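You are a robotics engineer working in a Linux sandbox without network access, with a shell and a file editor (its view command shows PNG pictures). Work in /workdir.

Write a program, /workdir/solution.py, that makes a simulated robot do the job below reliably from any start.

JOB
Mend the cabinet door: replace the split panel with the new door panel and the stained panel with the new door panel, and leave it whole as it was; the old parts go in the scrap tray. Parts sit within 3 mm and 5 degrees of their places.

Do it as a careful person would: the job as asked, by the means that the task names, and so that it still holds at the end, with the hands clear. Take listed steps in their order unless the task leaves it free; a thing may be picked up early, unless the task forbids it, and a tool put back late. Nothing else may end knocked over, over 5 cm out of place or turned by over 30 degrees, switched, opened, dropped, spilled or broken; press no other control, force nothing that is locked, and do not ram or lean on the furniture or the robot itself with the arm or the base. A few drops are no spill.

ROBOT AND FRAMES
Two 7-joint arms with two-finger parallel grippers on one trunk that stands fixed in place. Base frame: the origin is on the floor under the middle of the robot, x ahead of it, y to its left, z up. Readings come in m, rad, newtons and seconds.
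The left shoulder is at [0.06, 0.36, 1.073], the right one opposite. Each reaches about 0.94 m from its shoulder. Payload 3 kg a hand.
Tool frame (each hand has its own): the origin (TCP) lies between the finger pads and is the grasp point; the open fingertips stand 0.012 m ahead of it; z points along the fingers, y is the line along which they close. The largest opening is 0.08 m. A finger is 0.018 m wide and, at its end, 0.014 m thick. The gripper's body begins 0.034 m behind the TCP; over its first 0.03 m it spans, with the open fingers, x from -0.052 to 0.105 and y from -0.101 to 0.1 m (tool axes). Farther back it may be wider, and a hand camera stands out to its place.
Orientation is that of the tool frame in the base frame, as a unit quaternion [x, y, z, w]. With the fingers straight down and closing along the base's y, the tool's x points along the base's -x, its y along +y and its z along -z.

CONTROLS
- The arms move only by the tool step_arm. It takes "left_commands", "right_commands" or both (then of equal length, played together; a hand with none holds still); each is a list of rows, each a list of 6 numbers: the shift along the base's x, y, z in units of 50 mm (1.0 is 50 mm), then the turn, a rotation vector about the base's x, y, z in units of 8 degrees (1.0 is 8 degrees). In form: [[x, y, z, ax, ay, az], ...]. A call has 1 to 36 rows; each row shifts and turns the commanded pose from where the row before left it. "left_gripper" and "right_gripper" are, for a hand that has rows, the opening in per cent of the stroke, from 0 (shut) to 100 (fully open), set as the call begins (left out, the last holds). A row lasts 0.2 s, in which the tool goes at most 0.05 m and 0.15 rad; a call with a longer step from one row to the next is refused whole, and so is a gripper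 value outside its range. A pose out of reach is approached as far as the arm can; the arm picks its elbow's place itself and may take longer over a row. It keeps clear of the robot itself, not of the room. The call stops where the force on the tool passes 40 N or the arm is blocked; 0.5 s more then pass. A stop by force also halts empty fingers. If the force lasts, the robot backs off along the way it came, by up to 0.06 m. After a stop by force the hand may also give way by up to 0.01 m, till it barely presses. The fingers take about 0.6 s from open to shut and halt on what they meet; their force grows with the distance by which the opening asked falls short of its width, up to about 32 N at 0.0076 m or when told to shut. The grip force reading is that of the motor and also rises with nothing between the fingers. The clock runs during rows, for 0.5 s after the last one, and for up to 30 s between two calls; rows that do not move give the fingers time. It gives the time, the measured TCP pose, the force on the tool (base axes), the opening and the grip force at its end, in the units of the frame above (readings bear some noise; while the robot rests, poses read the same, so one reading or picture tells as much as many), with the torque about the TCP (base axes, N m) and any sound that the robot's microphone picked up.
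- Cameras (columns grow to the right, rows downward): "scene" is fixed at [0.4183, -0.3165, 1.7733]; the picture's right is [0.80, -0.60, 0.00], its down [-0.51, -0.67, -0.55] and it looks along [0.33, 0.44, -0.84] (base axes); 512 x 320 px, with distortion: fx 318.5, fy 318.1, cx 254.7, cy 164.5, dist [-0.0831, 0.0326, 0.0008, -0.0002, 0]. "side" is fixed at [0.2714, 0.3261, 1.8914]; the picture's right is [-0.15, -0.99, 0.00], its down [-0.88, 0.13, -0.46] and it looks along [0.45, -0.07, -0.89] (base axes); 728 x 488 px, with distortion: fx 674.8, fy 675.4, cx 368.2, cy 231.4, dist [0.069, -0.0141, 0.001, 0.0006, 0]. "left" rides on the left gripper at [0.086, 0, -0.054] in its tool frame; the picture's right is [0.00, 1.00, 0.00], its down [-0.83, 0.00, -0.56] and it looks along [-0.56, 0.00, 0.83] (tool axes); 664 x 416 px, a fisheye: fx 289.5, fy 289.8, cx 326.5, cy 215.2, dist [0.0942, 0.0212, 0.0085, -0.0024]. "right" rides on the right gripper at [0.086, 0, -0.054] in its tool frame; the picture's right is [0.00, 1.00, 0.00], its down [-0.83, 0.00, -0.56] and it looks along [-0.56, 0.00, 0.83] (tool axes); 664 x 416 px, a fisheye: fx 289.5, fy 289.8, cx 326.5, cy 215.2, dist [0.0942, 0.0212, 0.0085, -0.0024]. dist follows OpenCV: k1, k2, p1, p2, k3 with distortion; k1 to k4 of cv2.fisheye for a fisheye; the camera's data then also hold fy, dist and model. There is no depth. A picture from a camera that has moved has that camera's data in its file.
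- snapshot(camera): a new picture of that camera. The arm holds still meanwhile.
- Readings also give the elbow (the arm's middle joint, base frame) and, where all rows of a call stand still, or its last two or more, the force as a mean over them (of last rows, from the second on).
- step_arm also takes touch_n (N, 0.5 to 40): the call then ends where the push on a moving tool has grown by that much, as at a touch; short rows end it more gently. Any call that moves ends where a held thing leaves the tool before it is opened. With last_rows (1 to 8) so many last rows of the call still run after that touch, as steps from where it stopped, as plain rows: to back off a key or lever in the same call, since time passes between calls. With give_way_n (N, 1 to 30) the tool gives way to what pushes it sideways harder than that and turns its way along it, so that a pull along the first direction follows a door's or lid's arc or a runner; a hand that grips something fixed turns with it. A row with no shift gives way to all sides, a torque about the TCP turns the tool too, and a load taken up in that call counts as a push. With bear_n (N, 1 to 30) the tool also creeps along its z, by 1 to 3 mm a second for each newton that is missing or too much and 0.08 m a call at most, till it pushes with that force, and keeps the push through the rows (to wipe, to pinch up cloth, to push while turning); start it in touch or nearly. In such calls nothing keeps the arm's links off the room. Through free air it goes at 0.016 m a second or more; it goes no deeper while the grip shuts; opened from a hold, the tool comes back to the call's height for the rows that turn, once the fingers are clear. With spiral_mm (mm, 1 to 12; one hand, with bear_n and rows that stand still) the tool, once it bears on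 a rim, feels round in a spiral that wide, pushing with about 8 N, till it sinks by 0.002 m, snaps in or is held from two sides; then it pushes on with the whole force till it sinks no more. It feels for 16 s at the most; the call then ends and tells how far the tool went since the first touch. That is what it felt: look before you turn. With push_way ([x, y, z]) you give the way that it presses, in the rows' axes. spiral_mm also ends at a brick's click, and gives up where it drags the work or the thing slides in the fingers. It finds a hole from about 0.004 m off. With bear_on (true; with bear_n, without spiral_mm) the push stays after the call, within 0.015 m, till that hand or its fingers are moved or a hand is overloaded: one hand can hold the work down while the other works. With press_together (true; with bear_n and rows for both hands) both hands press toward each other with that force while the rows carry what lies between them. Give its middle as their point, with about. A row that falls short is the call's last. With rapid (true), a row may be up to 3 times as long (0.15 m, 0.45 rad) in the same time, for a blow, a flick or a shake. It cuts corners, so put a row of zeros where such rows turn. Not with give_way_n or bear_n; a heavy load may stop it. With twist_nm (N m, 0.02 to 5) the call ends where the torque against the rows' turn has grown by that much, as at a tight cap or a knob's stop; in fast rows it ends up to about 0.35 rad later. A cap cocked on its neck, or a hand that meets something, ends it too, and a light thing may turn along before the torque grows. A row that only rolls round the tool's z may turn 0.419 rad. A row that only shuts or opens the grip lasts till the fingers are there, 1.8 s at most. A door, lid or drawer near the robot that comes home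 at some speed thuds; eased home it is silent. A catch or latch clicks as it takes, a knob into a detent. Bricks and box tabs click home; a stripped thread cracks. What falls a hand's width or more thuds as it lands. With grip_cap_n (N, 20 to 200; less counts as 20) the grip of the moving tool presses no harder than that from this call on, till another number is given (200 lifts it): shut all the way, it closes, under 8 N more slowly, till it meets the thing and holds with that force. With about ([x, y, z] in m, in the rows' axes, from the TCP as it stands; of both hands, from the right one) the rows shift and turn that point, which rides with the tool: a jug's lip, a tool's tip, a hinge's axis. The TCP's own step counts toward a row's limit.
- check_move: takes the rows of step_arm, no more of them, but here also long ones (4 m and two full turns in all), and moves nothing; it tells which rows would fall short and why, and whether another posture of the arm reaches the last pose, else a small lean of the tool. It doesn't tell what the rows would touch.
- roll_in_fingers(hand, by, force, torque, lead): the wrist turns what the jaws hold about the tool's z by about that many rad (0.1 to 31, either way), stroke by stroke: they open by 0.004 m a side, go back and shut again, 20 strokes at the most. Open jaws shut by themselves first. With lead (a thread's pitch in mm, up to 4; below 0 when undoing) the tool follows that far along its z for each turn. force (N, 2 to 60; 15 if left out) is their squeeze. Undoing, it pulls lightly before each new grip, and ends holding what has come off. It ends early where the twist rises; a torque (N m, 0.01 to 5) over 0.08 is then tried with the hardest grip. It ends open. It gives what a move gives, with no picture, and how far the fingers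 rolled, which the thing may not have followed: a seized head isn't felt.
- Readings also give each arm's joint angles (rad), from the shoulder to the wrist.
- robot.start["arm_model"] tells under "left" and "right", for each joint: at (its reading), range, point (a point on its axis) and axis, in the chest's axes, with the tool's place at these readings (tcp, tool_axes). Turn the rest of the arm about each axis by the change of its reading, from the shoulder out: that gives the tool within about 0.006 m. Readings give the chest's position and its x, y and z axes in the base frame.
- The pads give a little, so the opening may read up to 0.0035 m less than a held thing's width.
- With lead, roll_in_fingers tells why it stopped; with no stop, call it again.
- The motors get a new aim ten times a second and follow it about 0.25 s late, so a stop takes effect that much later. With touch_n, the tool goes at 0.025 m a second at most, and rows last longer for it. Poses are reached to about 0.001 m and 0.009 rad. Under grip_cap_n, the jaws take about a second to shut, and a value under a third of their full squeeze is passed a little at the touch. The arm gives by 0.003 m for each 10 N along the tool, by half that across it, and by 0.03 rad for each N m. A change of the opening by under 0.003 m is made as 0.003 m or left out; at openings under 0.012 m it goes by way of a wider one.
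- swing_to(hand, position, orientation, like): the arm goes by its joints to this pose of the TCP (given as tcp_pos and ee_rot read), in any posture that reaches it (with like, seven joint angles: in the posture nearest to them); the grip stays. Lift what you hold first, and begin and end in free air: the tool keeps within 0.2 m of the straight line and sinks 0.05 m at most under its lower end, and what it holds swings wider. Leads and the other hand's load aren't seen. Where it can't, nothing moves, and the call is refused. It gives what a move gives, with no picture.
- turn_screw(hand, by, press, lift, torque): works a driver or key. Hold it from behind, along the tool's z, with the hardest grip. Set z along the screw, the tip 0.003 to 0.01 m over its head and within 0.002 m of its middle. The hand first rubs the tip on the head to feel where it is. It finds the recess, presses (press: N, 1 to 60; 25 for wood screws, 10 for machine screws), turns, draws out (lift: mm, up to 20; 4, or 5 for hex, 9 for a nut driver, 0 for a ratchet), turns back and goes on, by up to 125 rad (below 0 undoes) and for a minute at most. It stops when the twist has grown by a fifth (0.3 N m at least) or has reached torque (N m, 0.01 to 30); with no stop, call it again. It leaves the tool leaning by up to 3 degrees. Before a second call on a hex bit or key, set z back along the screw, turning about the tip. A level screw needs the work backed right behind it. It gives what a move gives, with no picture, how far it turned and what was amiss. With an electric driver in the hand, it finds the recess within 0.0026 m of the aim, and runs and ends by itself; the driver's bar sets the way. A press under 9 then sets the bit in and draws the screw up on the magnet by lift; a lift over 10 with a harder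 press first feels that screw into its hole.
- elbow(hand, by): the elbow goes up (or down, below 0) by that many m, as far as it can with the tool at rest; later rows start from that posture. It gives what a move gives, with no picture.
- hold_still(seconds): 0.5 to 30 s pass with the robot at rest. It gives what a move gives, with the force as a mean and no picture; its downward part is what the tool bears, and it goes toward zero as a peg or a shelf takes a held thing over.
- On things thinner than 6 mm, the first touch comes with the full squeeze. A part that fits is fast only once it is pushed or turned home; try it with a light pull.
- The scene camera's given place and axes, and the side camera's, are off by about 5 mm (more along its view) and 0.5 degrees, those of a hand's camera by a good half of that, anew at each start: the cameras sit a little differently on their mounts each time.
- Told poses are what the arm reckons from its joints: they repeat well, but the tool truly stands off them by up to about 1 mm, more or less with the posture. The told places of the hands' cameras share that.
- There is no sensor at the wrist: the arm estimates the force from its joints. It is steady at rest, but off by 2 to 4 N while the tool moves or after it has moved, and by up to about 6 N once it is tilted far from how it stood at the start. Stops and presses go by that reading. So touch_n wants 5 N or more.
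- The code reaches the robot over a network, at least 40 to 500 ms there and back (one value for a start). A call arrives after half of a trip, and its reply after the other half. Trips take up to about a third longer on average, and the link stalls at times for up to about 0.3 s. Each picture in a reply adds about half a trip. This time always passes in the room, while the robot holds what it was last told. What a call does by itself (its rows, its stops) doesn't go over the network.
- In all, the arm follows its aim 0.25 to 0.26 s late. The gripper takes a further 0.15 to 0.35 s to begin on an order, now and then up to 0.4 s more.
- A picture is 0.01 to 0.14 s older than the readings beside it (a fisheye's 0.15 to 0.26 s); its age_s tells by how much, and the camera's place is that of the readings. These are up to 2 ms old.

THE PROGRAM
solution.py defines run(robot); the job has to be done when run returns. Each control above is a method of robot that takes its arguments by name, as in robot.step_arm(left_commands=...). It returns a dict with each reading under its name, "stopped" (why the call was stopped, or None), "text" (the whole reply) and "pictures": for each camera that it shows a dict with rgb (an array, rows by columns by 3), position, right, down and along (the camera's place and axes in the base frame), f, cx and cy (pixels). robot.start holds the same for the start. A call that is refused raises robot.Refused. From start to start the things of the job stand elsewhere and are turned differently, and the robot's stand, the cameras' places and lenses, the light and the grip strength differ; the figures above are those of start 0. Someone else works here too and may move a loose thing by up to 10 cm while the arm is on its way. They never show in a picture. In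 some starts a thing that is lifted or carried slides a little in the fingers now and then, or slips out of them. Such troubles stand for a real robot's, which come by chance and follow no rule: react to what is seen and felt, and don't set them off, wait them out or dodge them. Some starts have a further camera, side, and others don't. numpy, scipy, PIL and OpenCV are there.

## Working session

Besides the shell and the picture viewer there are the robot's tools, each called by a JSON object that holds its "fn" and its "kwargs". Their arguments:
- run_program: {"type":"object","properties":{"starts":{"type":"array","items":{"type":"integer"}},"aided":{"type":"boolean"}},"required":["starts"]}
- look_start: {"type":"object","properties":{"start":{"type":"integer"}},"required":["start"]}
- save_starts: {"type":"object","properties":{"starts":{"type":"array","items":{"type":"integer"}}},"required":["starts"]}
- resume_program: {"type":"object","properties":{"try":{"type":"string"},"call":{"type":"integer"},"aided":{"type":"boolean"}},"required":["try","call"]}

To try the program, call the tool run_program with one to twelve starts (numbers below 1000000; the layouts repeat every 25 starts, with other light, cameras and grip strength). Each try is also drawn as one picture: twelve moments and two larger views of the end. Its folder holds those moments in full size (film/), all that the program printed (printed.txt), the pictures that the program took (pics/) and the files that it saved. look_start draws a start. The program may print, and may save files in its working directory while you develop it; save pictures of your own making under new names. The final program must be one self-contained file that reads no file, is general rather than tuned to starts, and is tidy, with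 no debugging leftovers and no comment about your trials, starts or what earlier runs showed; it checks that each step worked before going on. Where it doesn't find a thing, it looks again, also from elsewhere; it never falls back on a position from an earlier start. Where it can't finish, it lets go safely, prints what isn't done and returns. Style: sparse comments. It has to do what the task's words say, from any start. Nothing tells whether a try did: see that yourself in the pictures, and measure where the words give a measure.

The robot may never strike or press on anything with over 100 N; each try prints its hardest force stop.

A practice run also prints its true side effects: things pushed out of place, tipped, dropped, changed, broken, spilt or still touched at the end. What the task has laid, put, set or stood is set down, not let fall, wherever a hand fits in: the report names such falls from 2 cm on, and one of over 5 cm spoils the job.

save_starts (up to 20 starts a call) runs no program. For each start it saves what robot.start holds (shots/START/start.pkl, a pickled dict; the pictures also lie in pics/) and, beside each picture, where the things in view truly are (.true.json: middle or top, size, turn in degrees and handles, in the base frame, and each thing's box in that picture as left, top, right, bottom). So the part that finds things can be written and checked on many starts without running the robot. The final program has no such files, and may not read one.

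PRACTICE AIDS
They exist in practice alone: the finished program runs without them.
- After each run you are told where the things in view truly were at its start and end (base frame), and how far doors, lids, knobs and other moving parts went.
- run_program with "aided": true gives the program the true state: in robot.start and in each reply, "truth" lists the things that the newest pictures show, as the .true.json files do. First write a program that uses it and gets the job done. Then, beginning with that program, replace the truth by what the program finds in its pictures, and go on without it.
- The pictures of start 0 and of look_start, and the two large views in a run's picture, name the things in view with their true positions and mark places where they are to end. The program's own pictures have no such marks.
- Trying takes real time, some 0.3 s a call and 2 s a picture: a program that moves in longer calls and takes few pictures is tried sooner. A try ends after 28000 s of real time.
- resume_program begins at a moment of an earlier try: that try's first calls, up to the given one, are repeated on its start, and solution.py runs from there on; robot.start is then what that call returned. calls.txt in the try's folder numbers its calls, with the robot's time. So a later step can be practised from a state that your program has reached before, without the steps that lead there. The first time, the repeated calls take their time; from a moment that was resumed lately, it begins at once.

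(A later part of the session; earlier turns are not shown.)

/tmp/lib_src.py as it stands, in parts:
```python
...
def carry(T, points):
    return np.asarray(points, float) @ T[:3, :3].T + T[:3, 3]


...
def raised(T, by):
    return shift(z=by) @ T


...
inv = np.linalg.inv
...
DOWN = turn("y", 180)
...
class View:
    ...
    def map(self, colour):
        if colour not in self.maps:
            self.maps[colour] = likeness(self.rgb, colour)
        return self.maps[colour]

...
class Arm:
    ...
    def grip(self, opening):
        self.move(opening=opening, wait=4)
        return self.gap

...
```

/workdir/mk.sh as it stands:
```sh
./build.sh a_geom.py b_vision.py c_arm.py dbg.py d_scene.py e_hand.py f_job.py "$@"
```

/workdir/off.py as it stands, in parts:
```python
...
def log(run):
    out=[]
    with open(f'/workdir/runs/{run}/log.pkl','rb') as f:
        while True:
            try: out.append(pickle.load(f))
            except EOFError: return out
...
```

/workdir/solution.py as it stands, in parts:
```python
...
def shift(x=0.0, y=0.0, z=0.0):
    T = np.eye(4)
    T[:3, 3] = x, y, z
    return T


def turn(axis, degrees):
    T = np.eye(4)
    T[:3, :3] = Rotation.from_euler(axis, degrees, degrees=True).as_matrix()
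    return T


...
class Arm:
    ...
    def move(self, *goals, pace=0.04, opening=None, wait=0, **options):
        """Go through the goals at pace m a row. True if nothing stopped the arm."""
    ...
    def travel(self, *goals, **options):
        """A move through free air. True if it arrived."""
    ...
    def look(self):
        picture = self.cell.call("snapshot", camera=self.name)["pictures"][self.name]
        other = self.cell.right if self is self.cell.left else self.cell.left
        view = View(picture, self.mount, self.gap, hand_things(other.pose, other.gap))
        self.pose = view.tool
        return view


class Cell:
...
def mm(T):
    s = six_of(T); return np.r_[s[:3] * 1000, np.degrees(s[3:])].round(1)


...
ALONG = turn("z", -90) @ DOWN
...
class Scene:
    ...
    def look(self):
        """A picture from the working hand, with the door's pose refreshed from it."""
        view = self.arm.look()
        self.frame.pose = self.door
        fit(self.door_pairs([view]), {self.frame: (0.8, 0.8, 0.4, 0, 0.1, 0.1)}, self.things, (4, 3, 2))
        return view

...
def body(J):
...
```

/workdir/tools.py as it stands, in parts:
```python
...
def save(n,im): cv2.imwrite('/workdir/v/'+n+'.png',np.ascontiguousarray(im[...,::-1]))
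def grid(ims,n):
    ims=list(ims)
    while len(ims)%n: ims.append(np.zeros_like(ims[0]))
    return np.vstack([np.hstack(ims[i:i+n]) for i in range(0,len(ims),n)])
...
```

```bash
cd /workdir && tail -3 runs/022_start25/calls.txt | cut -c1-150; cat > ex/common.py <<'E'
def out(*a): print(*a, file=open('out.txt', 'a'))
def truth(arm, name='split panel'):
    arm.look()
    t = [t for t in arm.cell.reply['truth'] if t['name'] == name]
    return (np.array(t[0]['centre']), t[0]['yaw'], t[0].get('size')) if t else None
def flat_pose(arm):
    c, yaw, size = truth(arm)
    return shift(c[0], c[1], 0.74) @ turn('z', (yaw + 180) % 180 - 90)
E
cat > ex/flat2.py <<'E'
def run(robot):
    arm = Cell(robot).left
    for alpha, slope in (10, 45), (0, 45), (10, 70), (20, 45):
        P = flat_pose(arm)
        R = turn('y', -alpha) @ ALONG
        def tool(x, z):
            "inner tip corner of the near finger at x, z"
            return P @ shift(x - 0.0545, 0, z) @ R @ shift(0, -0.04 * np.sign(-ALONG[0, 1]), -0.012)
        z0 = 0.0012 + 0.0145 * np.sin(np.radians(alpha))
        arm.travel(tool(-0.006, 0.03), opening=0.08, pace=0.02)
        ok = arm.move(tool(-0.006, z0), pace=0.002, touch_n=8, wait=1)
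        out('alpha', alpha, slope, ok, mm(arm.pose), arm.force, truth(arm))
        arm.move(tool(0.003, z0), pace=0.002, wait=1); out(' pushed', truth(arm))
        for h in 0.006, 0.012, 0.02:
            arm.move(tool(0.003 + h / np.tan(np.radians(slope)), z0 + h), pace=0.002, wait=1); out(' up', h, arm.force, truth(arm))
        arm.move(tool(-0.01, z0 + 0.02), tool(-0.03, 0.1), pace=0.004)
E
cat > ex.sh <<'E'
#!/bin/bash
# ex.sh body.py : library + common + body (body defines run)
./mk.sh; cat ex/common.py "$1" >> solution.py; python3 -m py_compile solution.py
E
chmod +x ex.sh; ./ex.sh ex/flat2.py
```

```text
74 157.5 s step_arm
75 161.1 s step_arm
76 161.2 s snapshot
```

{"fn": "resume_program", "kwargs": {"try": "022_start25", "call": 76, "aided": true}}

```text
start 25: the program ran to its end; ended at 248 s after 54 calls; force stops 0; side effects: none; picture: runs/023_start25/film.png
truly, at the start (base frame, m): door rail middle [0.71, 0.29, 0.911], turned -90.0 degrees; door panel middle [0.708, 0.621, 0.802], turned -108.0 degrees; door panel middle [0.765, 0.603, 0.802], turned -108.0 degrees; door panel middle [0.71, 0.189, 0.841], turned -90.0 degrees; walnut peg middle [0.7, 0.449, 0.911], turned -90.0 degrees; walnut peg middle [0.7, 0.131, 0.911], turned -90.0 degrees; split panel middle [0.71, 0.391, 0.841], turned -90.0 degrees; stained panel middle [0.71, 0.29, 0.841], turned -90.0 degrees; scrap tray inside top [0.727, -0.075, 0.746], turned -102.0 degrees; scrap tray middle [0.727, -0.075, 0.757], turned -102.0 degrees
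truly, at the end (base frame, m): door rail middle [0.588, 0.29, 0.761], turned -90.0 degrees; door panel middle [0.708, 0.621, 0.802], turned -108.0 degrees; door panel middle [0.765, 0.603, 0.802], turned -108.0 degrees; door panel middle [0.71, 0.189, 0.841], turned -90.0 degrees; walnut peg middle [0.632, 0.167, 0.747], turned -90.0 degrees; split panel middle [0.692, 0.798, 0.746], turned 87.0 degrees; stained panel middle [0.71, 0.29, 0.841], turned -90.0 degrees; scrap tray inside top [0.727, -0.075, 0.746], turned -102.0 degrees; panel stand middle [0.737, 0.612, 0.764], turned -108.0 degrees
```

```bash
cd /workdir && cat runs/$(ls runs | tail -1)/out.txt | sed 's/array//g'
```

```text
alpha 10 45 True [634.1 800.5 761.4 125.1 118.7  10.6] [1.  0.3 1.2] (([0.657, 0.8  , 0.746]), 87.0, [0.086, 0.109, 0.012])
 pushed (([0.66 , 0.8  , 0.746]), 87.0, [0.086, 0.109, 0.012])
 up 0.006 [ 0.2  1.  -0.9] (([0.665, 0.8  , 0.746]), 87.0, [0.086, 0.109, 0.012])
 up 0.012 [ 0.8  0.5 -1.1] (([0.665, 0.8  , 0.746]), 87.0, [0.086, 0.109, 0.012])
 up 0.02 [-0.5  0.6 -1.7] (([0.665, 0.8  , 0.746]), 87.0, [0.086, 0.109, 0.012])
alpha 0 45 False [645.9 801.1 763.7 130.7 123.5   0.7] [0.9 0.9 0.8] (([0.665, 0.8  , 0.746]), 87.0, [0.086, 0.109, 0.012])
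 pushed (([0.672, 0.801, 0.746]), 87.0, [0.086, 0.109, 0.012])
 up 0.006 [-5.   1.4  8.9] (([0.677, 0.801, 0.746]), 87.0, [0.086, 0.109, 0.012])
 up 0.012 [-0.2  1.4  0.4] (([0.682, 0.799, 0.746]), 87.0, [0.086, 0.109, 0.012])
 up 0.02 [-0.1  1.2 -0.4] (([0.682, 0.799, 0.746]), 87.0, [0.086, 0.109, 0.012])
alpha 10 70 True [658.4 799.2 762.  124.9 118.6  10.4] [0.3 1.6 1.5] (([0.682, 0.799, 0.746]), 87.0, [0.086, 0.109, 0.012])
 pushed (([0.684, 0.798, 0.746]), 87.0, [0.086, 0.109, 0.012])
 up 0.006 [ 0.9  1.  -0.6] (([0.686, 0.798, 0.746]), 87.0, [0.086, 0.109, 0.012])
 up 0.012 [-0.2  1.1 -1.2] (([0.686, 0.798, 0.746]), 87.0, [0.086, 0.109, 0.012])
 up 0.02 [-0.1  1.6 -1.3] (([0.686, 0.798, 0.746]), 87.0, [0.086, 0.109, 0.012])
alpha 20 45 True [658.3 800.6 770.1 119.1 113.1  20. ] [1.1 0.6 1.1] (([0.686, 0.798, 0.746]), 87.0, [0.086, 0.109, 0.012])
 pushed (([0.688, 0.798, 0.746]), 87.0, [0.086, 0.109, 0.012])
 up 0.006 [ 0.1  0.1 -1.4] (([0.692, 0.798, 0.746]), 87.0, [0.086, 0.109, 0.012])
 up 0.012 [ 0.2 -0.2 -0.6] (([0.692, 0.798, 0.746]), 87.0, [0.086, 0.109, 0.012])
 up 0.02 [-0.8  0.  -1.9] (([0.692, 0.798, 0.746]), 87.0, [0.086, 0.109, 0.012])
```

```bash
cd /workdir && cat > ex/flat3.py <<'E'
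def run(robot):
    arm = Cell(robot).left
    for inside, tilt, bis in (0.012, 0, 45), (0.012, 20, 45), (0.012, -20, 45), (0.005, 0, 30):
        P = flat_pose(arm)
        C = P @ shift(-0.0545, -0.043, 0) @ turn('z', bis) @ shift(inside)
        z = 0.0135 * np.cos(np.radians(tilt)) + 0.009 * abs(np.sin(np.radians(tilt)))
        T = C @ shift(z=z) @ turn('y', tilt) @ DOWN
        arm.travel(raised(T, 0.03), opening=0.06, pace=0.02)
        ok = arm.move(T, pace=0.002, touch_n=8, wait=1)
        out('case', inside, tilt, bis, ok, mm(arm.pose), arm.force, truth(arm))
        for o in 0.04, 0.03, 0.02:
            arm.grip(o); out('  ', o, arm.gap, arm.cell.reply['left_grasp_force'], truth(arm))
            if arm.gap > o + 0.003: break
        arm.move(raised(T, 0.015), pace=0.002, wait=1); out(' up', arm.gap, truth(arm))
        arm.move(T, pace=0.002, touch_n=8); arm.grip(0.06); arm.move(raised(T, 0.08), pace=0.01)
E
./ex.sh ex/flat3.py
```

```text
(no output)
```

{"fn": "resume_program", "kwargs": {"try": "022_start25", "call": 76, "aided": true}}

```text
start 25: the program ran to its end; ended at 249 s after 60 calls; force stops 0; side effects: none; picture: runs/024_start25/film.png
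truly, at the start (base frame, m): door rail middle [0.71, 0.29, 0.911], turned -90.0 degrees; door panel middle [0.708, 0.621, 0.802], turned -108.0 degrees; door panel middle [0.765, 0.603, 0.802], turned -108.0 degrees; door panel middle [0.71, 0.189, 0.841], turned -90.0 degrees; walnut peg middle [0.7, 0.449, 0.911], turned -90.0 degrees; walnut peg middle [0.7, 0.131, 0.911], turned -90.0 degrees; split panel middle [0.71, 0.391, 0.841], turned -90.0 degrees; stained panel middle [0.71, 0.29, 0.841], turned -90.0 degrees; scrap tray inside top [0.727, -0.075, 0.746], turned -102.0 degrees; scrap tray middle [0.727, -0.075, 0.757], turned -102.0 degrees
truly, at the end (base frame, m): door rail middle [0.588, 0.29, 0.761], turned -90.0 degrees; door panel middle [0.708, 0.621, 0.802], turned -108.0 degrees; door panel middle [0.765, 0.603, 0.802], turned -108.0 degrees; door panel middle [0.71, 0.189, 0.841], turned -90.0 degrees; walnut peg middle [0.631, 0.413, 0.747], turned -90.0 degrees; walnut peg middle [0.632, 0.167, 0.747], turned -90.0 degrees; split panel middle [0.693, 0.818, 0.746], turned 83.0 degrees; stained panel middle [0.71, 0.29, 0.841], turned -90.0 degrees; scrap tray inside top [0.727, -0.075, 0.746], turned -102.0 degrees; panel stand middle [0.737, 0.612, 0.764], turned -108.0 degrees
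```

```bash
cd /workdir && cat runs/$(ls runs | tail -1)/out.txt | sed 's/array//g; s/, \[0.086, 0.109, 0.012\]//'
```

```text
case 0.012 0 45 True [ 609.4  767.9  753.9   64.4 -168.     0.4] [0.5 0.2 0.4] (([0.657, 0.8  , 0.746]), 87.0)
   0.04 0.04 0.1 (([0.658, 0.8  , 0.746]), 87.0)
   0.03 0.0301 0.2 (([0.662, 0.804, 0.746]), 85.0)
   0.02 0.0201 0.1 (([0.665, 0.807, 0.746]), 87.0)
 up 0.0201 (([0.665, 0.807, 0.746]), 87.0)
case 0.012 20 45 True [ 617.3  774.7  755.9   57.5 -150.4   10.3] [2.4 1.2 0.4] (([0.665, 0.807, 0.746]), 87.0)
   0.04 0.04 0.0 (([0.665, 0.807, 0.746]), 87.0)
   0.03 0.0301 0.2 (([0.668, 0.809, 0.746]), 86.0)
   0.02 0.0198 0.1 (([0.674, 0.812, 0.746]), 84.0)
 up 0.0198 (([0.674, 0.812, 0.746]), 84.0)
case 0.012 -20 45 True [624.8 782.2 755.7 -53.8 151.8   9.5] [0.6 1.1 1. ] (([0.674, 0.812, 0.746]), 84.0)
   0.04 0.04 0.1 (([0.68 , 0.816, 0.746]), 82.0)
   0.03 0.0298 0.1 (([0.683, 0.817, 0.746]), 81.0)
   0.02 0.0198 0.0 (([0.687, 0.818, 0.746]), 80.0)
 up 0.0198 (([0.687, 0.818, 0.746]), 80.0)
case 0.005 0 30 True [631.3 786.2 753.  -31.1 177.2  -0.2] [2.  0.8 0.2] (([0.687, 0.818, 0.746]), 80.0)
   0.04 0.04 0.2 (([0.689, 0.817, 0.746]), 83.0)
   0.03 0.0298 0.1 (([0.69 , 0.817, 0.746]), 85.0)
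   0.02 0.0201 0.2 (([0.693, 0.817, 0.746]), 83.0)
 up 0.0198 (([0.693, 0.817, 0.746]), 83.0)
```

```bash
cd /workdir
cat > ex/flat4.py <<'E'
def run(robot):
    arm = Cell(robot).left
    P = flat_pose(arm)          # x along length, y along width
    F = P @ shift(0, -0.043, 0)  # far edge (foot) at -y; near edge at +y
    def tool(theta, alpha, s=0.0115):
        phi = np.radians(theta + alpha); t = 0.006 if theta < 11 or theta + alpha > 80 else 0.009
        g = (s * np.cos(phi) + t) / np.sin(phi)
        C = 0.086 * np.array([0, np.cos(np.radians(theta)), np.sin(np.radians(theta))])
        return F @ shift(*C) @ turn('x', -alpha) @ DOWN @ shift(0, -g / 2, s - 0.012), g
    T0 = P @ shift(0, 0.0025 + 0.0007, 0) @ shift(0, 0.003, 0.0073 - 0.0023 + 0.012) @ turn('x', -3.3) @ DOWN
    out(mm(T0), mm(tool(9.5, 3.3)[0]))
    arm.travel(raised(T0, 0.02), opening=0.08, pace=0.02)
    ok = arm.move(raised(T0, -0.003), pace=0.001, touch_n=7, wait=1)
    out('press', ok, mm(arm.pose), arm.force, truth(arm))
    arm.move(opening=0.068, wait=4, grip_cap_n=20); out('squeeze', arm.gap, mm(arm.pose), arm.force, truth(arm))
    for theta, alpha in (13, 3.3), (17, 4), (22, 6), (30, 9), (40, 13), (50, 17), (60, 20), (70, 20):
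        T, g = tool(theta, alpha)
        ok = arm.move(T, pace=0.003, opening=max(0, g - 0.008), wait=1)
        out(theta, ok, round(g, 4), arm.gap, mm(arm.pose), arm.force, truth(arm))
    arm.move(raised(arm.aim, 0.04), pace=0.005, opening=0, grip_cap_n=200); out('lift', arm.gap, truth(arm))
E
./ex.sh ex/flat4.py
```

```text
(no output)
```

{"fn": "resume_program", "kwargs": {"try": "022_start25", "call": 76, "aided": true}}

```text
start 25: the program ran to its end; ended at 190 s after 24 calls; force stops 0; side effects: none; picture: runs/025_start25/film.png
truly, at the start (base frame, m): door rail middle [0.71, 0.29, 0.911], turned -90.0 degrees; door panel middle [0.708, 0.621, 0.802], turned -108.0 degrees; door panel middle [0.765, 0.603, 0.802], turned -108.0 degrees; door panel middle [0.71, 0.189, 0.841], turned -90.0 degrees; walnut peg middle [0.7, 0.449, 0.911], turned -90.0 degrees; walnut peg middle [0.7, 0.131, 0.911], turned -90.0 degrees; split panel middle [0.71, 0.391, 0.841], turned -90.0 degrees; stained panel middle [0.71, 0.29, 0.841], turned -90.0 degrees; scrap tray inside top [0.727, -0.075, 0.746], turned -102.0 degrees; scrap tray middle [0.727, -0.075, 0.757], turned -102.0 degrees
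truly, at the end (base frame, m): door rail middle [0.588, 0.29, 0.761], turned -90.0 degrees; door panel middle [0.708, 0.621, 0.802], turned -108.0 degrees; door panel middle [0.765, 0.603, 0.802], turned -108.0 degrees; door panel middle [0.71, 0.189, 0.841], turned -90.0 degrees; walnut peg middle [0.631, 0.413, 0.747], turned -90.0 degrees; walnut peg middle [0.632, 0.167, 0.747], turned -90.0 degrees; split panel middle [0.656, 0.792, 0.746], turned 87.0 degrees; stained panel middle [0.71, 0.29, 0.841], turned -90.0 degrees; scrap tray inside top [0.727, -0.075, 0.746], turned -102.0 degrees; panel stand middle [0.737, 0.612, 0.764], turned -108.0 degrees
```

```bash
cd /workdir && cat > o.sh <<'E'
cat runs/$(ls runs | tail -1)/out.txt | sed 's/array//g; s/, \[0.086, 0.109, 0.012\]//; s/  */ /g'
E
chmod +x o.sh; ./o.sh
```

```text
[ 657.3 806.2 757. -4.7 -179.8 5.2] [ 657.2 803.1 756.9 -4.7 -179.8 5.2]
press False [657.9 805.7 757. 5.4 179.8 -5.6] [0.7 0.8 1.5] (([0.657, 0.8 , 0.749]), 87.0)
squeeze 0.0694 [658.2 806.8 759.5 5.4 179.6 -6.5] [0. 0. 3.8] (([0.657, 0.799, 0.751]), 87.0)
13 True 0.0714 0.0645 [ 656.9 805.3 761.9 -4.5 -179.6 5.6] [0.2 1.7 1.9] (([0.656, 0.794, 0.746]), 87.0)
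17 True 0.0551 0.0493 [ 657.2 811.8 766.8 -4.7 -179.7 6.1] [ 1.7 -0.7 -1.3] (([0.656, 0.792, 0.746]), 87.0)
22 True 0.0408 0.0325 [658.3 816.4 774.2 4.7 179.7 -8.8] [ 0.6 -0.1 -1.8] (([0.656, 0.792, 0.746]), 87.0)
30 True 0.0285 0.0195 [ 658.1 817.2 785.2 -4.7 -178.9 14. ] [ 0.4 1.1 -0.5] (([0.656, 0.792, 0.746]), 87.0)
40 True 0.0199 0.0115 [ 657.7 813.4 797. -4.9 -178.5 20. ] [ 0.4 1.6 -0.6] (([0.656, 0.792, 0.746]), 87.0)
50 True 0.0147 0.0071 [ 657.7 805.2 807.8 -4.7 -177.5 26. ] [ 1.9 0.9 -1.1] (([0.656, 0.792, 0.746]), 87.0)
60 True 0.0112 0.0043 [ 657. 795.1 815.7 -4.7 -176.8 30.9] [ 1.9 0.7 -1.5] (([0.656, 0.792, 0.746]), 87.0)
70 True 0.006 0.0 [ 656.6 784. 821.9 -4.7 -176.8 30.7] [ 2.7 0.7 -1. ] (([0.656, 0.792, 0.746]), 87.0)
lift 0.0 (([0.656, 0.792, 0.746]), 87.0)
```

```bash
cd /workdir && python3 - <<'E'
s=open('ex/flat4.py').read()
s=s.replace("arm.move(opening=0.068, wait=4, grip_cap_n=20);","arm.move(raised(T0,-0.001), pace=0.001, wait=1); out('more', mm(arm.pose), arm.force); arm.move(opening=0, wait=6, grip_cap_n=20);")
s=s.replace("opening=max(0, g - 0.008), ","")
s=s.replace("        out(theta,","        if arm.gap < 0.002: break\n        out(theta,")
open('ex/flat4.py','w').write(s)
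E
./ex.sh ex/flat4.py
```

```text
(no output)
```

{"fn": "resume_program", "kwargs": {"try": "022_start25", "call": 76, "aided": true}}

```text
start 25: the program ran to its end; ended at 184 s after 12 calls; force stops 0; side effects: none; picture: runs/026_start25/film.png
truly, at the start (base frame, m): door rail middle [0.71, 0.29, 0.911], turned -90.0 degrees; door panel middle [0.708, 0.621, 0.802], turned -108.0 degrees; door panel middle [0.765, 0.603, 0.802], turned -108.0 degrees; door panel middle [0.71, 0.189, 0.841], turned -90.0 degrees; walnut peg middle [0.7, 0.449, 0.911], turned -90.0 degrees; walnut peg middle [0.7, 0.131, 0.911], turned -90.0 degrees; split panel middle [0.71, 0.391, 0.841], turned -90.0 degrees; stained panel middle [0.71, 0.29, 0.841], turned -90.0 degrees; scrap tray inside top [0.727, -0.075, 0.746], turned -102.0 degrees; scrap tray middle [0.727, -0.075, 0.757], turned -102.0 degrees
truly, at the end (base frame, m): door rail middle [0.588, 0.29, 0.761], turned -90.0 degrees; door panel middle [0.708, 0.621, 0.802], turned -108.0 degrees; door panel middle [0.765, 0.603, 0.802], turned -108.0 degrees; door panel middle [0.71, 0.189, 0.841], turned -90.0 degrees; walnut peg middle [0.631, 0.413, 0.747], turned -90.0 degrees; walnut peg middle [0.632, 0.167, 0.747], turned -90.0 degrees; split panel middle [0.656, 0.789, 0.746], turned 87.0 degrees; stained panel middle [0.71, 0.29, 0.841], turned -90.0 degrees; scrap tray inside top [0.727, -0.075, 0.746], turned -102.0 degrees; panel stand middle [0.737, 0.612, 0.764], turned -108.0 degrees
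```

```bash
cd /workdir && ./o.sh
```

```text
[ 657.3 806.2 757. -4.7 -179.8 5.2] [ 657.2 803.1 756.9 -4.7 -179.8 5.2]
press False [657.9 805.7 757. 5.4 179.8 -5.6] [0.7 0.8 1.5] (([0.657, 0.8 , 0.749]), 87.0)
more [ 657.4 805.9 756.8 -4.5 -179.5 5.4] [ 1.4 -0.5 2. ]
squeeze 0.067 [657.8 808.1 761.3 4.9 179.6 -5.9] [0. 1.6 8.8] (([0.657, 0.8 , 0.752]), 87.0)
13 True 0.0714 0.0394 [ 657.3 804.5 762.9 -4.9 -179.7 5.6] [-0.8 0. 7.5] (([0.656, 0.791, 0.746]), 87.0)
lift 0.0 (([0.656, 0.789, 0.746]), 87.0)
```

```bash
cd /workdir && cat > pv.py <<'E'
"pv.py RUN x0 y0 x1 y1 zoom cols [first last]: crops of all snapshots of the last run (rotated 180)"
import sys,os; from off import *
run=sys.argv[1]; run=sorted(os.listdir('runs'))[-1] if run=='-' else run
x0,y0,x1,y1=map(int,sys.argv[2:6]); z=float(sys.argv[6]); n=int(sys.argv[7])
ims=[]
for e in log(run):
    if e['control']=='snapshot':
        im=list(e['pictures'].values())[0]['rgb'][y0:y1,x0:x1][::-1,::-1]
        ims.append(cv2.resize((255*(im/255.)**.7).astype(np.uint8),None,fx=z,fy=z,interpolation=cv2.INTER_CUBIC))
if len(sys.argv)>8: ims=ims[int(sys.argv[8]):int(sys.argv[9])]
save('a',grid(ims,n)); print(len(ims))
E
python3 pv.py - 170 210 490 370 2.2 2 1 5
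```

```text
4
```

View /workdir/v/a.png

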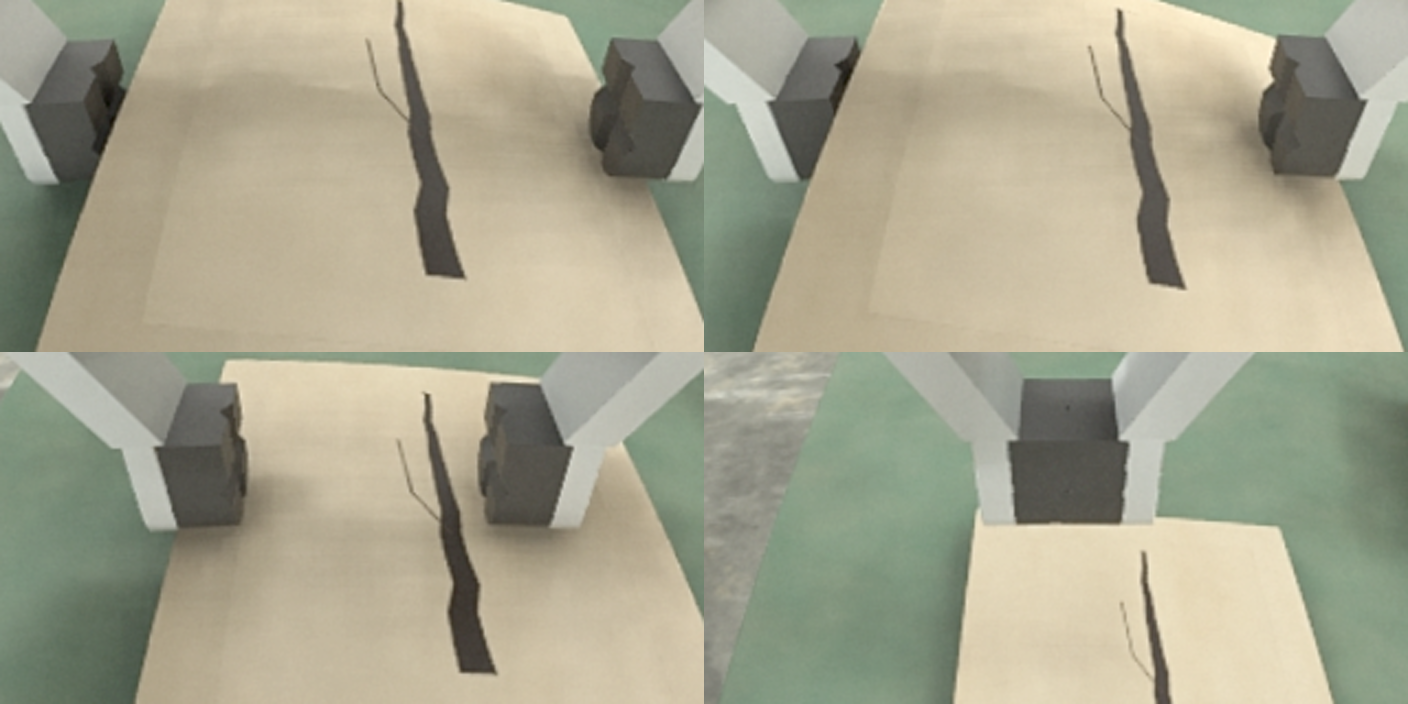

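```bash
cd /workdir && cat > ex/flat5.py <<'E'
def run(robot):
    arm = Cell(robot).left
    for cap, fwd in (20, 1.0), (200, 1.0):
        P = flat_pose(arm)
        T0 = P @ shift(0, 0.0062, 0.017) @ turn('x', -3.3) @ DOWN
        arm.travel(raised(T0, 0.02), opening=0.08, pace=0.02)
        ok = arm.move(raised(T0, -0.003), pace=0.001, touch_n=7, wait=1)
        arm.move(raised(T0, -0.002), pace=0.001, wait=1)
        out('press', ok, mm(arm.pose)[:3], arm.force, truth(arm))
        arm.move(opening=0, wait=6, grip_cap_n=cap); out('squeeze', arm.gap, mm(arm.pose)[:3], arm.force, truth(arm))
        for k in range(1, 14):
            h = 0.002 * k * (1 + k / 6)
            ok = arm.move(shift(0, -fwd * h, h - 0.002) @ T0, pace=0.0005, wait=1)
            t = truth(arm)
            out(round(h * 1000), ok, arm.gap, mm(arm.pose)[:3], arm.force, arm.cell.reply['left_grasp_force'], t)
            if t[0][2] < 0.747: break
        arm.move(raised(arm.aim, 0.04), pace=0.005, opening=0.08)
E
./ex.sh ex/flat5.py
```

```text
(no output)
```

{"fn": "resume_program", "kwargs": {"try": "022_start25", "call": 76, "aided": true}}

```text
start 25: the program ran to its end; ended at 209 s after 25 calls; force stops 1, the hardest at 40 N; side effects: none; picture: runs/027_start25/film.png
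truly, at the start (base frame, m): door rail middle [0.71, 0.29, 0.911], turned -90.0 degrees; door panel middle [0.708, 0.621, 0.802], turned -108.0 degrees; door panel middle [0.765, 0.603, 0.802], turned -108.0 degrees; door panel middle [0.71, 0.189, 0.841], turned -90.0 degrees; walnut peg middle [0.7, 0.449, 0.911], turned -90.0 degrees; walnut peg middle [0.7, 0.131, 0.911], turned -90.0 degrees; split panel middle [0.71, 0.391, 0.841], turned -90.0 degrees; stained panel middle [0.71, 0.29, 0.841], turned -90.0 degrees; scrap tray inside top [0.727, -0.075, 0.746], turned -102.0 degrees; scrap tray middle [0.727, -0.075, 0.757], turned -102.0 degrees
truly, at the end (base frame, m): door rail middle [0.588, 0.29, 0.761], turned -90.0 degrees; door panel middle [0.708, 0.621, 0.802], turned -108.0 degrees; door panel middle [0.765, 0.603, 0.802], turned -108.0 degrees; door panel middle [0.71, 0.189, 0.841], turned -90.0 degrees; walnut peg middle [0.631, 0.413, 0.747], turned -90.0 degrees; walnut peg middle [0.632, 0.167, 0.747], turned -90.0 degrees; split panel middle [0.657, 0.752, 0.746], turned 90.0 degrees; stained panel middle [0.71, 0.29, 0.841], turned -90.0 degrees; scrap tray inside top [0.727, -0.075, 0.746], turned -102.0 degrees; panel stand middle [0.737, 0.612, 0.764], turned -108.0 degrees
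```

```bash
cd /workdir && ./o.sh
```

```text
press False [657.6 805.5 756.5] [ 0.5 -0.8 3.8] (([0.657, 0.799, 0.75 ]), 87.0)
squeeze 0.0667 [658.6 808.7 761.5] [0.4 2.5 9.5] (([0.658, 0.8 , 0.752]), 87.0)
2 True 0.0459 [658.7 808. 766.1] [ 0.1 5.8 11.8] 12.7 (([0.657, 0.786, 0.75 ]), 87.0)
5 True 0.0 [658.5 803.9 763.8] [2.2 4.3 6.7] 32.5 (([0.657, 0.781, 0.746]), 88.0)
press False [656.8 777.8 756.3] [ 1.5 -0.4 2. ] (([0.656, 0.772, 0.75 ]), 88.0)
squeeze 0.0418 [658.5 783.5 771.6] [ 2.6 7.4 23.1] (([0.658, 0.763, 0.756]), 88.0)
2 True 0.0403 [658.9 783.5 773. ] [ 2.4 10.2 21.6] 41.3 (([0.657, 0.763, 0.757]), 88.0)
5 False 0.0 [657.3 777. 763.4] [1.8 0.2 2.7] 9.2 (([0.657, 0.752, 0.746]), 90.0)
```

```bash
cd /workdir && cat > ex/flat6.py <<'E'
def run(robot):
    arm = Cell(robot).left
    for variant, top in ('a', 42), ('b', 30):
        P = flat_pose(arm)
        T0 = P @ shift(0, 0.0062, 0.017) @ turn('x', -3.3) @ DOWN
        arm.travel(raised(T0, 0.02), opening=0.08, pace=0.02, grip_cap_n=200)
        ok = arm.move(raised(T0, -0.003), pace=0.001, touch_n=7, wait=1)
        arm.move(raised(T0, -0.004), pace=0.001, wait=1)
        out('press', ok, mm(arm.pose)[:3], arm.force, truth(arm))
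        arm.move(opening=0.064, wait=6); out('squeeze', arm.gap, mm(arm.pose)[:3], arm.force, arm.cell.reply['left_grasp_force'], truth(arm))
        S = arm.pose; y = carry(inv(P), S[:3, 3])[1]
        F = P @ shift(0, y + arm.gap / 2 - 0.084, 0)
        def up(d): return F @ turn('x', d) @ inv(F) @ S
        for d in np.linspace(0, top, 5)[1:]:
            ok = arm.move(*[raised(up(e), -0.007) for e in np.linspace(d - top / 4, d, 6)[1:]], pace=0.003, wait=1)
            t = truth(arm); out(d, ok, arm.gap, (mm(arm.pose) - mm(up(d)))[:3], arm.force, t)
            if t[0][2] < 0.747: break
        else:
            U = up(top); g = arm.gap
            C = shift(*carry(U, [0, g / 2, 0.002])) @ P @ inv(shift(*P[:3, 3]))
            def back(d): return C @ shift(0, -0.0002 * d) @ turn('x', -d) @ inv(C) @ U
            if variant == 'a':
                for d in 8, 20, 35, 50, 65:
                    ok = arm.move(back(d), pace=0.004, wait=1)
                    t = truth(arm); out(' back', d, ok, arm.gap, (mm(arm.pose) - mm(back(d)))[:3], arm.force, t)
                    if t[0][2] < 0.747: break
            else:
                arm.move(opening=0, wait=5, grip_cap_n=20)
                out('shut', arm.gap, arm.force, truth(arm))
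                for d in 4, 8, 14, 20, 30, 45, 60:
                    T = raised(back(d) @ shift(0, (g - arm.gap) / 2), -0.005)
                    ok = arm.move(T, pace=0.002, wait=1)
                    t = truth(arm); out(' back', d, ok, arm.gap, (mm(arm.pose) - mm(T))[:3], arm.force, t)
                    if t[0][2] < 0.747: break
        arm.move(raised(arm.aim, 0.06), pace=0.005, opening=0.08)
        arm.travel(shift(*P[:2, 3], 0.87) @ DOWN)
E
./ex.sh ex/flat6.py
```

```text
(no output)
```

{"fn": "resume_program", "kwargs": {"try": "022_start25", "call": 76, "aided": true}}

```text
start 25: the program ran to its end; ended at 209 s after 31 calls; force stops 1, the hardest at 40 N; side effects: none; picture: runs/028_start25/film.png
truly, at the start (base frame, m): door rail middle [0.71, 0.29, 0.911], turned -90.0 degrees; door panel middle [0.708, 0.621, 0.802], turned -108.0 degrees; door panel middle [0.765, 0.603, 0.802], turned -108.0 degrees; door panel middle [0.71, 0.189, 0.841], turned -90.0 degrees; walnut peg middle [0.7, 0.449, 0.911], turned -90.0 degrees; walnut peg middle [0.7, 0.131, 0.911], turned -90.0 degrees; split panel middle [0.71, 0.391, 0.841], turned -90.0 degrees; stained panel middle [0.71, 0.29, 0.841], turned -90.0 degrees; scrap tray inside top [0.727, -0.075, 0.746], turned -102.0 degrees; scrap tray middle [0.727, -0.075, 0.757], turned -102.0 degrees
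truly, at the end (base frame, m): door rail middle [0.588, 0.29, 0.761], turned -90.0 degrees; door panel middle [0.708, 0.621, 0.802], turned -108.0 degrees; door panel middle [0.765, 0.603, 0.802], turned -108.0 degrees; door panel middle [0.71, 0.189, 0.841], turned -90.0 degrees; walnut peg middle [0.631, 0.413, 0.747], turned -90.0 degrees; walnut peg middle [0.632, 0.167, 0.747], turned -90.0 degrees; split panel middle [0.66, 0.791, 0.746], turned 87.0 degrees; stained panel middle [0.71, 0.29, 0.841], turned -90.0 degrees; scrap tray inside top [0.727, -0.075, 0.746], turned -102.0 degrees; panel stand middle [0.737, 0.612, 0.764], turned -108.0 degrees
```

```bash
cd /workdir && ./o.sh
```

```text
press False [657.6 805.6 756.1] [-0.7 -1.5 7.5] (([0.657, 0.799, 0.75 ]), 87.0)
squeeze 0.0719 [658.6 808.4 761.8] [1.2 2.6 0.9] 3.9 (([0.658, 0.796, 0.746]), 87.0)
10.5 True 0.0728 [ 2.4 -2.7 -4.6] [ 0.8 -0.5 11.5] (([0.658, 0.795, 0.75 ]), 87.0)
21.0 True 0.0725 [ 2.1 -2. -5.7] [2.1 1.5 8.6] (([0.658, 0.795, 0.75 ]), 87.0)
31.5 True 0.0719 [ 1.8 -1.3 -4.7] [ 0. 4.8 10.7] (([0.658, 0.795, 0.75 ]), 87.0)
42.0 True 0.0719 [ 1.6 -2. -5.4] [ 1.9 3.9 11.7] (([0.658, 0.795, 0.75 ]), 87.0)
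 back 8 True 0.0728 [ 0.2 -1.1 -4. ] [ 0.2 1.3 -0.8] (([0.658, 0.796, 0.746]), 87.0)
press False [659.2 802.2 756.4] [-1. -0.2 7.3] (([0.659, 0.796, 0.75 ]), 87.0)
squeeze 0.0657 [660.4 804.1 761.9] [ 0.2 1.8 12.5] 18.5 (([0.659, 0.795, 0.753]), 87.0)
7.5 False 0.0611 [ 1.9 3.5 -1.9] [ 0.8 0.6 -0.6] (([0.66 , 0.791, 0.746]), 87.0)
```

```bash
cd /workdir && for r in 027_start25 028_start25; do grep -i "stop" runs/$r/log.txt | cut -c1-260 | sed 's/move:[0-9]*//'; done; python3 - <<'E'
from off import *
for r in '027_start25','028_start25':
  for i,e in enumerate(log(r)):
    if e['control']=='step_arm' and e['stopped'] and 'touch_n' not in e['args']: print(r,i+1,e['text'][:700].replace('\n',' | '),'\n')
E
```

```text
#3 170s  l [0.6579, 0.8057, 0.757] F [0.7, 0.8, 1.5] g 0.08 stopped in row 25 (left hand): the force on the tool changed by as much as was asked; the commanded pose now l
#16 194s  l [0.6562, 0.7772, 0.7567] F [1.3, 1.6, 0.6] g 0.08 stopped in row 25 (left hand): the force on the tool changed by as much as was asked; the commanded pose now l
#23 206s  l [0.6572, 0.777, 0.764] F [1.8, 0.2, 2.7] g 0.0 stopped in row 3 (left hand): the force on the tool passed its limit at 40 N (the readings are from after the 
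#3 170s  l [0.6579, 0.8058, 0.757] F [0.7, 1.0, 1.8] g 0.08 stopped in row 25 (left hand): the force on the tool changed by as much as was asked; the commanded pose now l
#6 173s  l [0.6586, 0.8084, 0.7618] F [1.2, 2.6, 0.9] g 0.0719 stopped in row 1 (left hand): the force on the tool passed its limit at 40 N (the readings are from after the 
#23 198s  l [0.6581, 0.8017, 0.7566] F [0.9, 0.7, 1.6] g 0.08 stopped in row 25 (left hand): the force on the tool changed by as much as was asked; the commanded pose now l
#28 204s  l [0.6621, 0.8033, 0.7646] F [0.8, 0.6, -0.6] g 0.0611 stopped in row 4 (left hand): the held thing left the tool; the commanded pose is now the measured one
027_start25 23 clock: 206.4 | left_tcp_pos: [0.6572, 0.777, 0.764] | left_ee_rot: [0.017, 0.999, -0.041, 0.001] | left_contact_force: [1.8, 0.2, 2.7] | left_ft_torque: [-0.09, 0.18, 0.01] | left_finger_gap: 0.0 | left_grasp_force: 9.2 | left_joint angles: [-0.747, 1.016, 0.171, 1.304, -0.101, 0.881, -0.62] | left_elbow: [0.2978, 0.5611, 1.1701] | right_tcp_pos: [0.3602, -0.2601, 1.1208] | right_ee_rot: [-0.173, 0.969, 0.032, 0.171] | right_contact_force: [-0.5, 1.3, -0.2] | right_ft_torque: [-0.03, -0.18, 0.04] | right_finger_gap: 0.08 | right_grasp_force: 0.0 | right_joint angles: [0.391, -1.037, -0.07, 2.868, -0.066, 0.96, 0.019] | right_elbow: [-0.15, -0.4531, 1.3051] | left joints allow a turn about the tool's z of: [3.316, -2.967] | che 

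028_start25 6 clock: 172.8 | left_tcp_pos: [0.6586, 0.8084, 0.7618] | left_ee_rot: [0.028, 0.999, -0.036, 0.0] | left_contact_force: [1.2, 2.6, 0.9] | left_mean force: [-1.89, -2.23, 10.23] | left_ft_torque: [-0.14, 0.18, -0.12] | left_finger_gap: 0.0719 | left_grasp_force: 3.9 | left_joint angles: [-0.764, 1.094, 0.169, 1.157, -0.119, 0.946, -0.667] | left_elbow: [0.2991, 0.5702, 1.1459] | right_tcp_pos: [0.36, -0.2602, 1.1208] | right_ee_rot: [-0.173, 0.97, 0.032, 0.171] | right_contact_force: [-2.2, -0.6, 2.1] | right_mean force: [-1.93, -0.15, 1.21] | right_ft_torque: [0.03, -0.08, 0.04] | right_finger_gap: 0.08 | right_grasp_force: 0.1 | right_joint angles: [0.391, -1.037, -0.07, 2.868, -0.066, 0.96, 0.019] | right_elbow: [-0.15, -0.45 

028_start25 28 clock: 204.0 | left_tcp_pos: [0.6621, 0.8033, 0.7646] | left_ee_rot: [0.026, 1.0, -0.011, 0.006] | left_contact_force: [0.8, 0.6, -0.6] | left_ft_torque: [0.06, 0.09, -0.04] | left_finger_gap: 0.0611 | left_grasp_force: 0.0 | left_joint angles: [-0.682, 1.051, 0.063, 1.229, -0.04, 0.869, -0.679] | left_elbow: [0.308, 0.5549, 1.1589] | right_tcp_pos: [0.3604, -0.2601, 1.1207] | right_ee_rot: [-0.173, 0.969, 0.032, 0.171] | right_contact_force: [-0.9, 1.3, -0.6] | right_ft_torque: [-0.19, -0.1, -0.05] | right_finger_gap: 0.08 | right_grasp_force: 0.2 | right_joint angles: [0.391, -1.037, -0.07, 2.868, -0.065, 0.96, 0.019] | right_elbow: [-0.1511, -0.453, 1.3051] | left joints allow a turn about the tool's z of: [3.316, -2.967] 
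```

```bash
cd /workdir && cat > ex/flat7.py <<'E'
def run(robot):
    arm = Cell(robot).left
    P = flat_pose(arm)
    for name, T in ('panel', P @ shift(0, 0, 0.0245) @ DOWN), ('table', P @ shift(0, 0.09, 0.0125) @ DOWN):
        arm.travel(raised(T, 0.03), opening=0.02, pace=0.02)
        f0 = arm.force; out(name, 'free', f0)
        arm.move(raised(T, -0.002), pace=0.001, touch_n=7)
        for depth in 0.006, 0.012:
            arm.move(raised(T, -depth), pace=0.001, wait=2); out(' press', mm(arm.pose)[:3], arm.force - f0)
            for x in 0.008, 0.016, 0.008, 0, -0.008, 0:
                arm.move(shift(0, x, -depth) @ T, pace=0.001); f = arm.force - f0
                out('  ', x, mm(arm.pose)[:3], f, round(np.hypot(*f[:2]) / f[2], 2), truth(arm)[0] if name == 'panel' else '')
        arm.move(raised(T, 0.03), pace=0.004)
E
./ex.sh ex/flat7.py
```

```text
(no output)
```

{"fn": "resume_program", "kwargs": {"try": "022_start25", "call": 76, "aided": true}}

```text
start 25: the program ran to its end; ended at 249 s after 47 calls; force stops 0; side effects: none; picture: runs/029_start25/film.png
truly, at the start (base frame, m): door rail middle [0.71, 0.29, 0.911], turned -90.0 degrees; door panel middle [0.708, 0.621, 0.802], turned -108.0 degrees; door panel middle [0.765, 0.603, 0.802], turned -108.0 degrees; door panel middle [0.71, 0.189, 0.841], turned -90.0 degrees; walnut peg middle [0.7, 0.449, 0.911], turned -90.0 degrees; walnut peg middle [0.7, 0.131, 0.911], turned -90.0 degrees; split panel middle [0.71, 0.391, 0.841], turned -90.0 degrees; stained panel middle [0.71, 0.29, 0.841], turned -90.0 degrees; scrap tray inside top [0.727, -0.075, 0.746], turned -102.0 degrees; scrap tray middle [0.727, -0.075, 0.757], turned -102.0 degrees
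truly, at the end (base frame, m): door rail middle [0.588, 0.29, 0.761], turned -90.0 degrees; door panel middle [0.708, 0.621, 0.802], turned -108.0 degrees; door panel middle [0.765, 0.603, 0.802], turned -108.0 degrees; door panel middle [0.71, 0.189, 0.841], turned -90.0 degrees; walnut peg middle [0.631, 0.413, 0.747], turned -90.0 degrees; walnut peg middle [0.632, 0.167, 0.747], turned -90.0 degrees; split panel middle [0.657, 0.8, 0.746], turned 87.0 degrees; stained panel middle [0.71, 0.29, 0.841], turned -90.0 degrees; scrap tray inside top [0.727, -0.075, 0.746], turned -102.0 degrees; panel stand middle [0.737, 0.612, 0.764], turned -108.0 degrees
```

```bash
cd /workdir && ./o.sh
```

```text
panel free [-0.1 1.2 -0.5]
 press [657.9 800.4 763.9] [-0.9 -2. 10.6]
 0.008 [659.8 806.4 764. ] [ 1.6 -6.2 8.8] 0.73 [0.659 0.806 0.746]
 0.016 [659.7 814.1 764. ] [ 0.8 -6.1 9.3] 0.66 [0.659 0.814 0.746]
 0.008 [658.3 809.9 763.8] [1.9 2.6 6.9] 0.47 [0.657 0.81 0.746]
 0 [658. 802.2 764.1] [2.4 3.9 6.9] 0.66 [0.657 0.802 0.746]
 -0.008 [658. 794.6 763.9] [1. 2.9 6.9] 0.44 [0.657 0.795 0.746]
 0 [659.1 798.7 763.9] [ 0.4 -5.4 8.8] 0.62 [0.659 0.799 0.746]
 press [659.4 799. 763.7] [-2.9 -8.4 19.6]
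 0.008 [661.3 805.1 764. ] [ -0.1 -10.2 18. ] 0.57 [0.66 0.805 0.746]
 0.016 [660.9 813.7 763.7] [-0.9 -9.7 18.3] 0.53 [0.66 0.814 0.746]
 0.008 [660.3 812.3 763.9] [ 3.4 5.7 14.7] 0.45 [0.66 0.813 0.746]
 0 [659. 804.6 764.1] [ 1.8 7.8 16.3] 0.49 [0.658 0.805 0.746]
 -0.008 [659.4 796.9 763.9] [ 2.6 7.7 16.7] 0.49 [0.659 0.797 0.746]
 0 [660. 798.2 764. ] [-1.9 -7.5 19.9] 0.39 [0.659 0.798 0.746]
table free [1.2 0.5 0.1]
 press [659.6 886.6 752. ] [1.2 0.8 6.3]
 0.008 [659.6 886.6 752. ] [1.1 0.8 6.3] 0.22 
 0.016 [658.5 887.6 751.9] [ 3.2 -3.4 6.8] 0.69 
 0.008 [656.9 883.1 752.1] [1.4 6.8 5.5] 1.26 
 0 [656.3 876. 752.1] [-0.3 8. 5.9] 1.36 
 -0.008 [656.2 867.9 752. ] [-0.6 8.3 5.9] 1.41 
 0 [656.4 873. 752.1] [-4.4 -3.4 9.6] 0.58 
 press [656.5 873.5 752.1] [-9.8 -5.8 19.4]
 0.008 [657.3 879.5 751.9] [-7.3 -8.6 18.5] 0.61 
 0.016 [658.1 885.1 751.8] [ -5.5 -14.8 19.4] 0.81 
 0.008 [658.1 884. 751.9] [ 1.4 4.4 13.8] 0.33 
 0 [656.9 879.4 751.9] [ 2.8 13.3 12.2] 1.11 
 -0.008 [656.5 871.9 751.9] [ 0.6 14.1 12.5] 1.13 
 0 [656.4 872.6 752.1] [-7.4 -6.3 18. ] 0.54 
```

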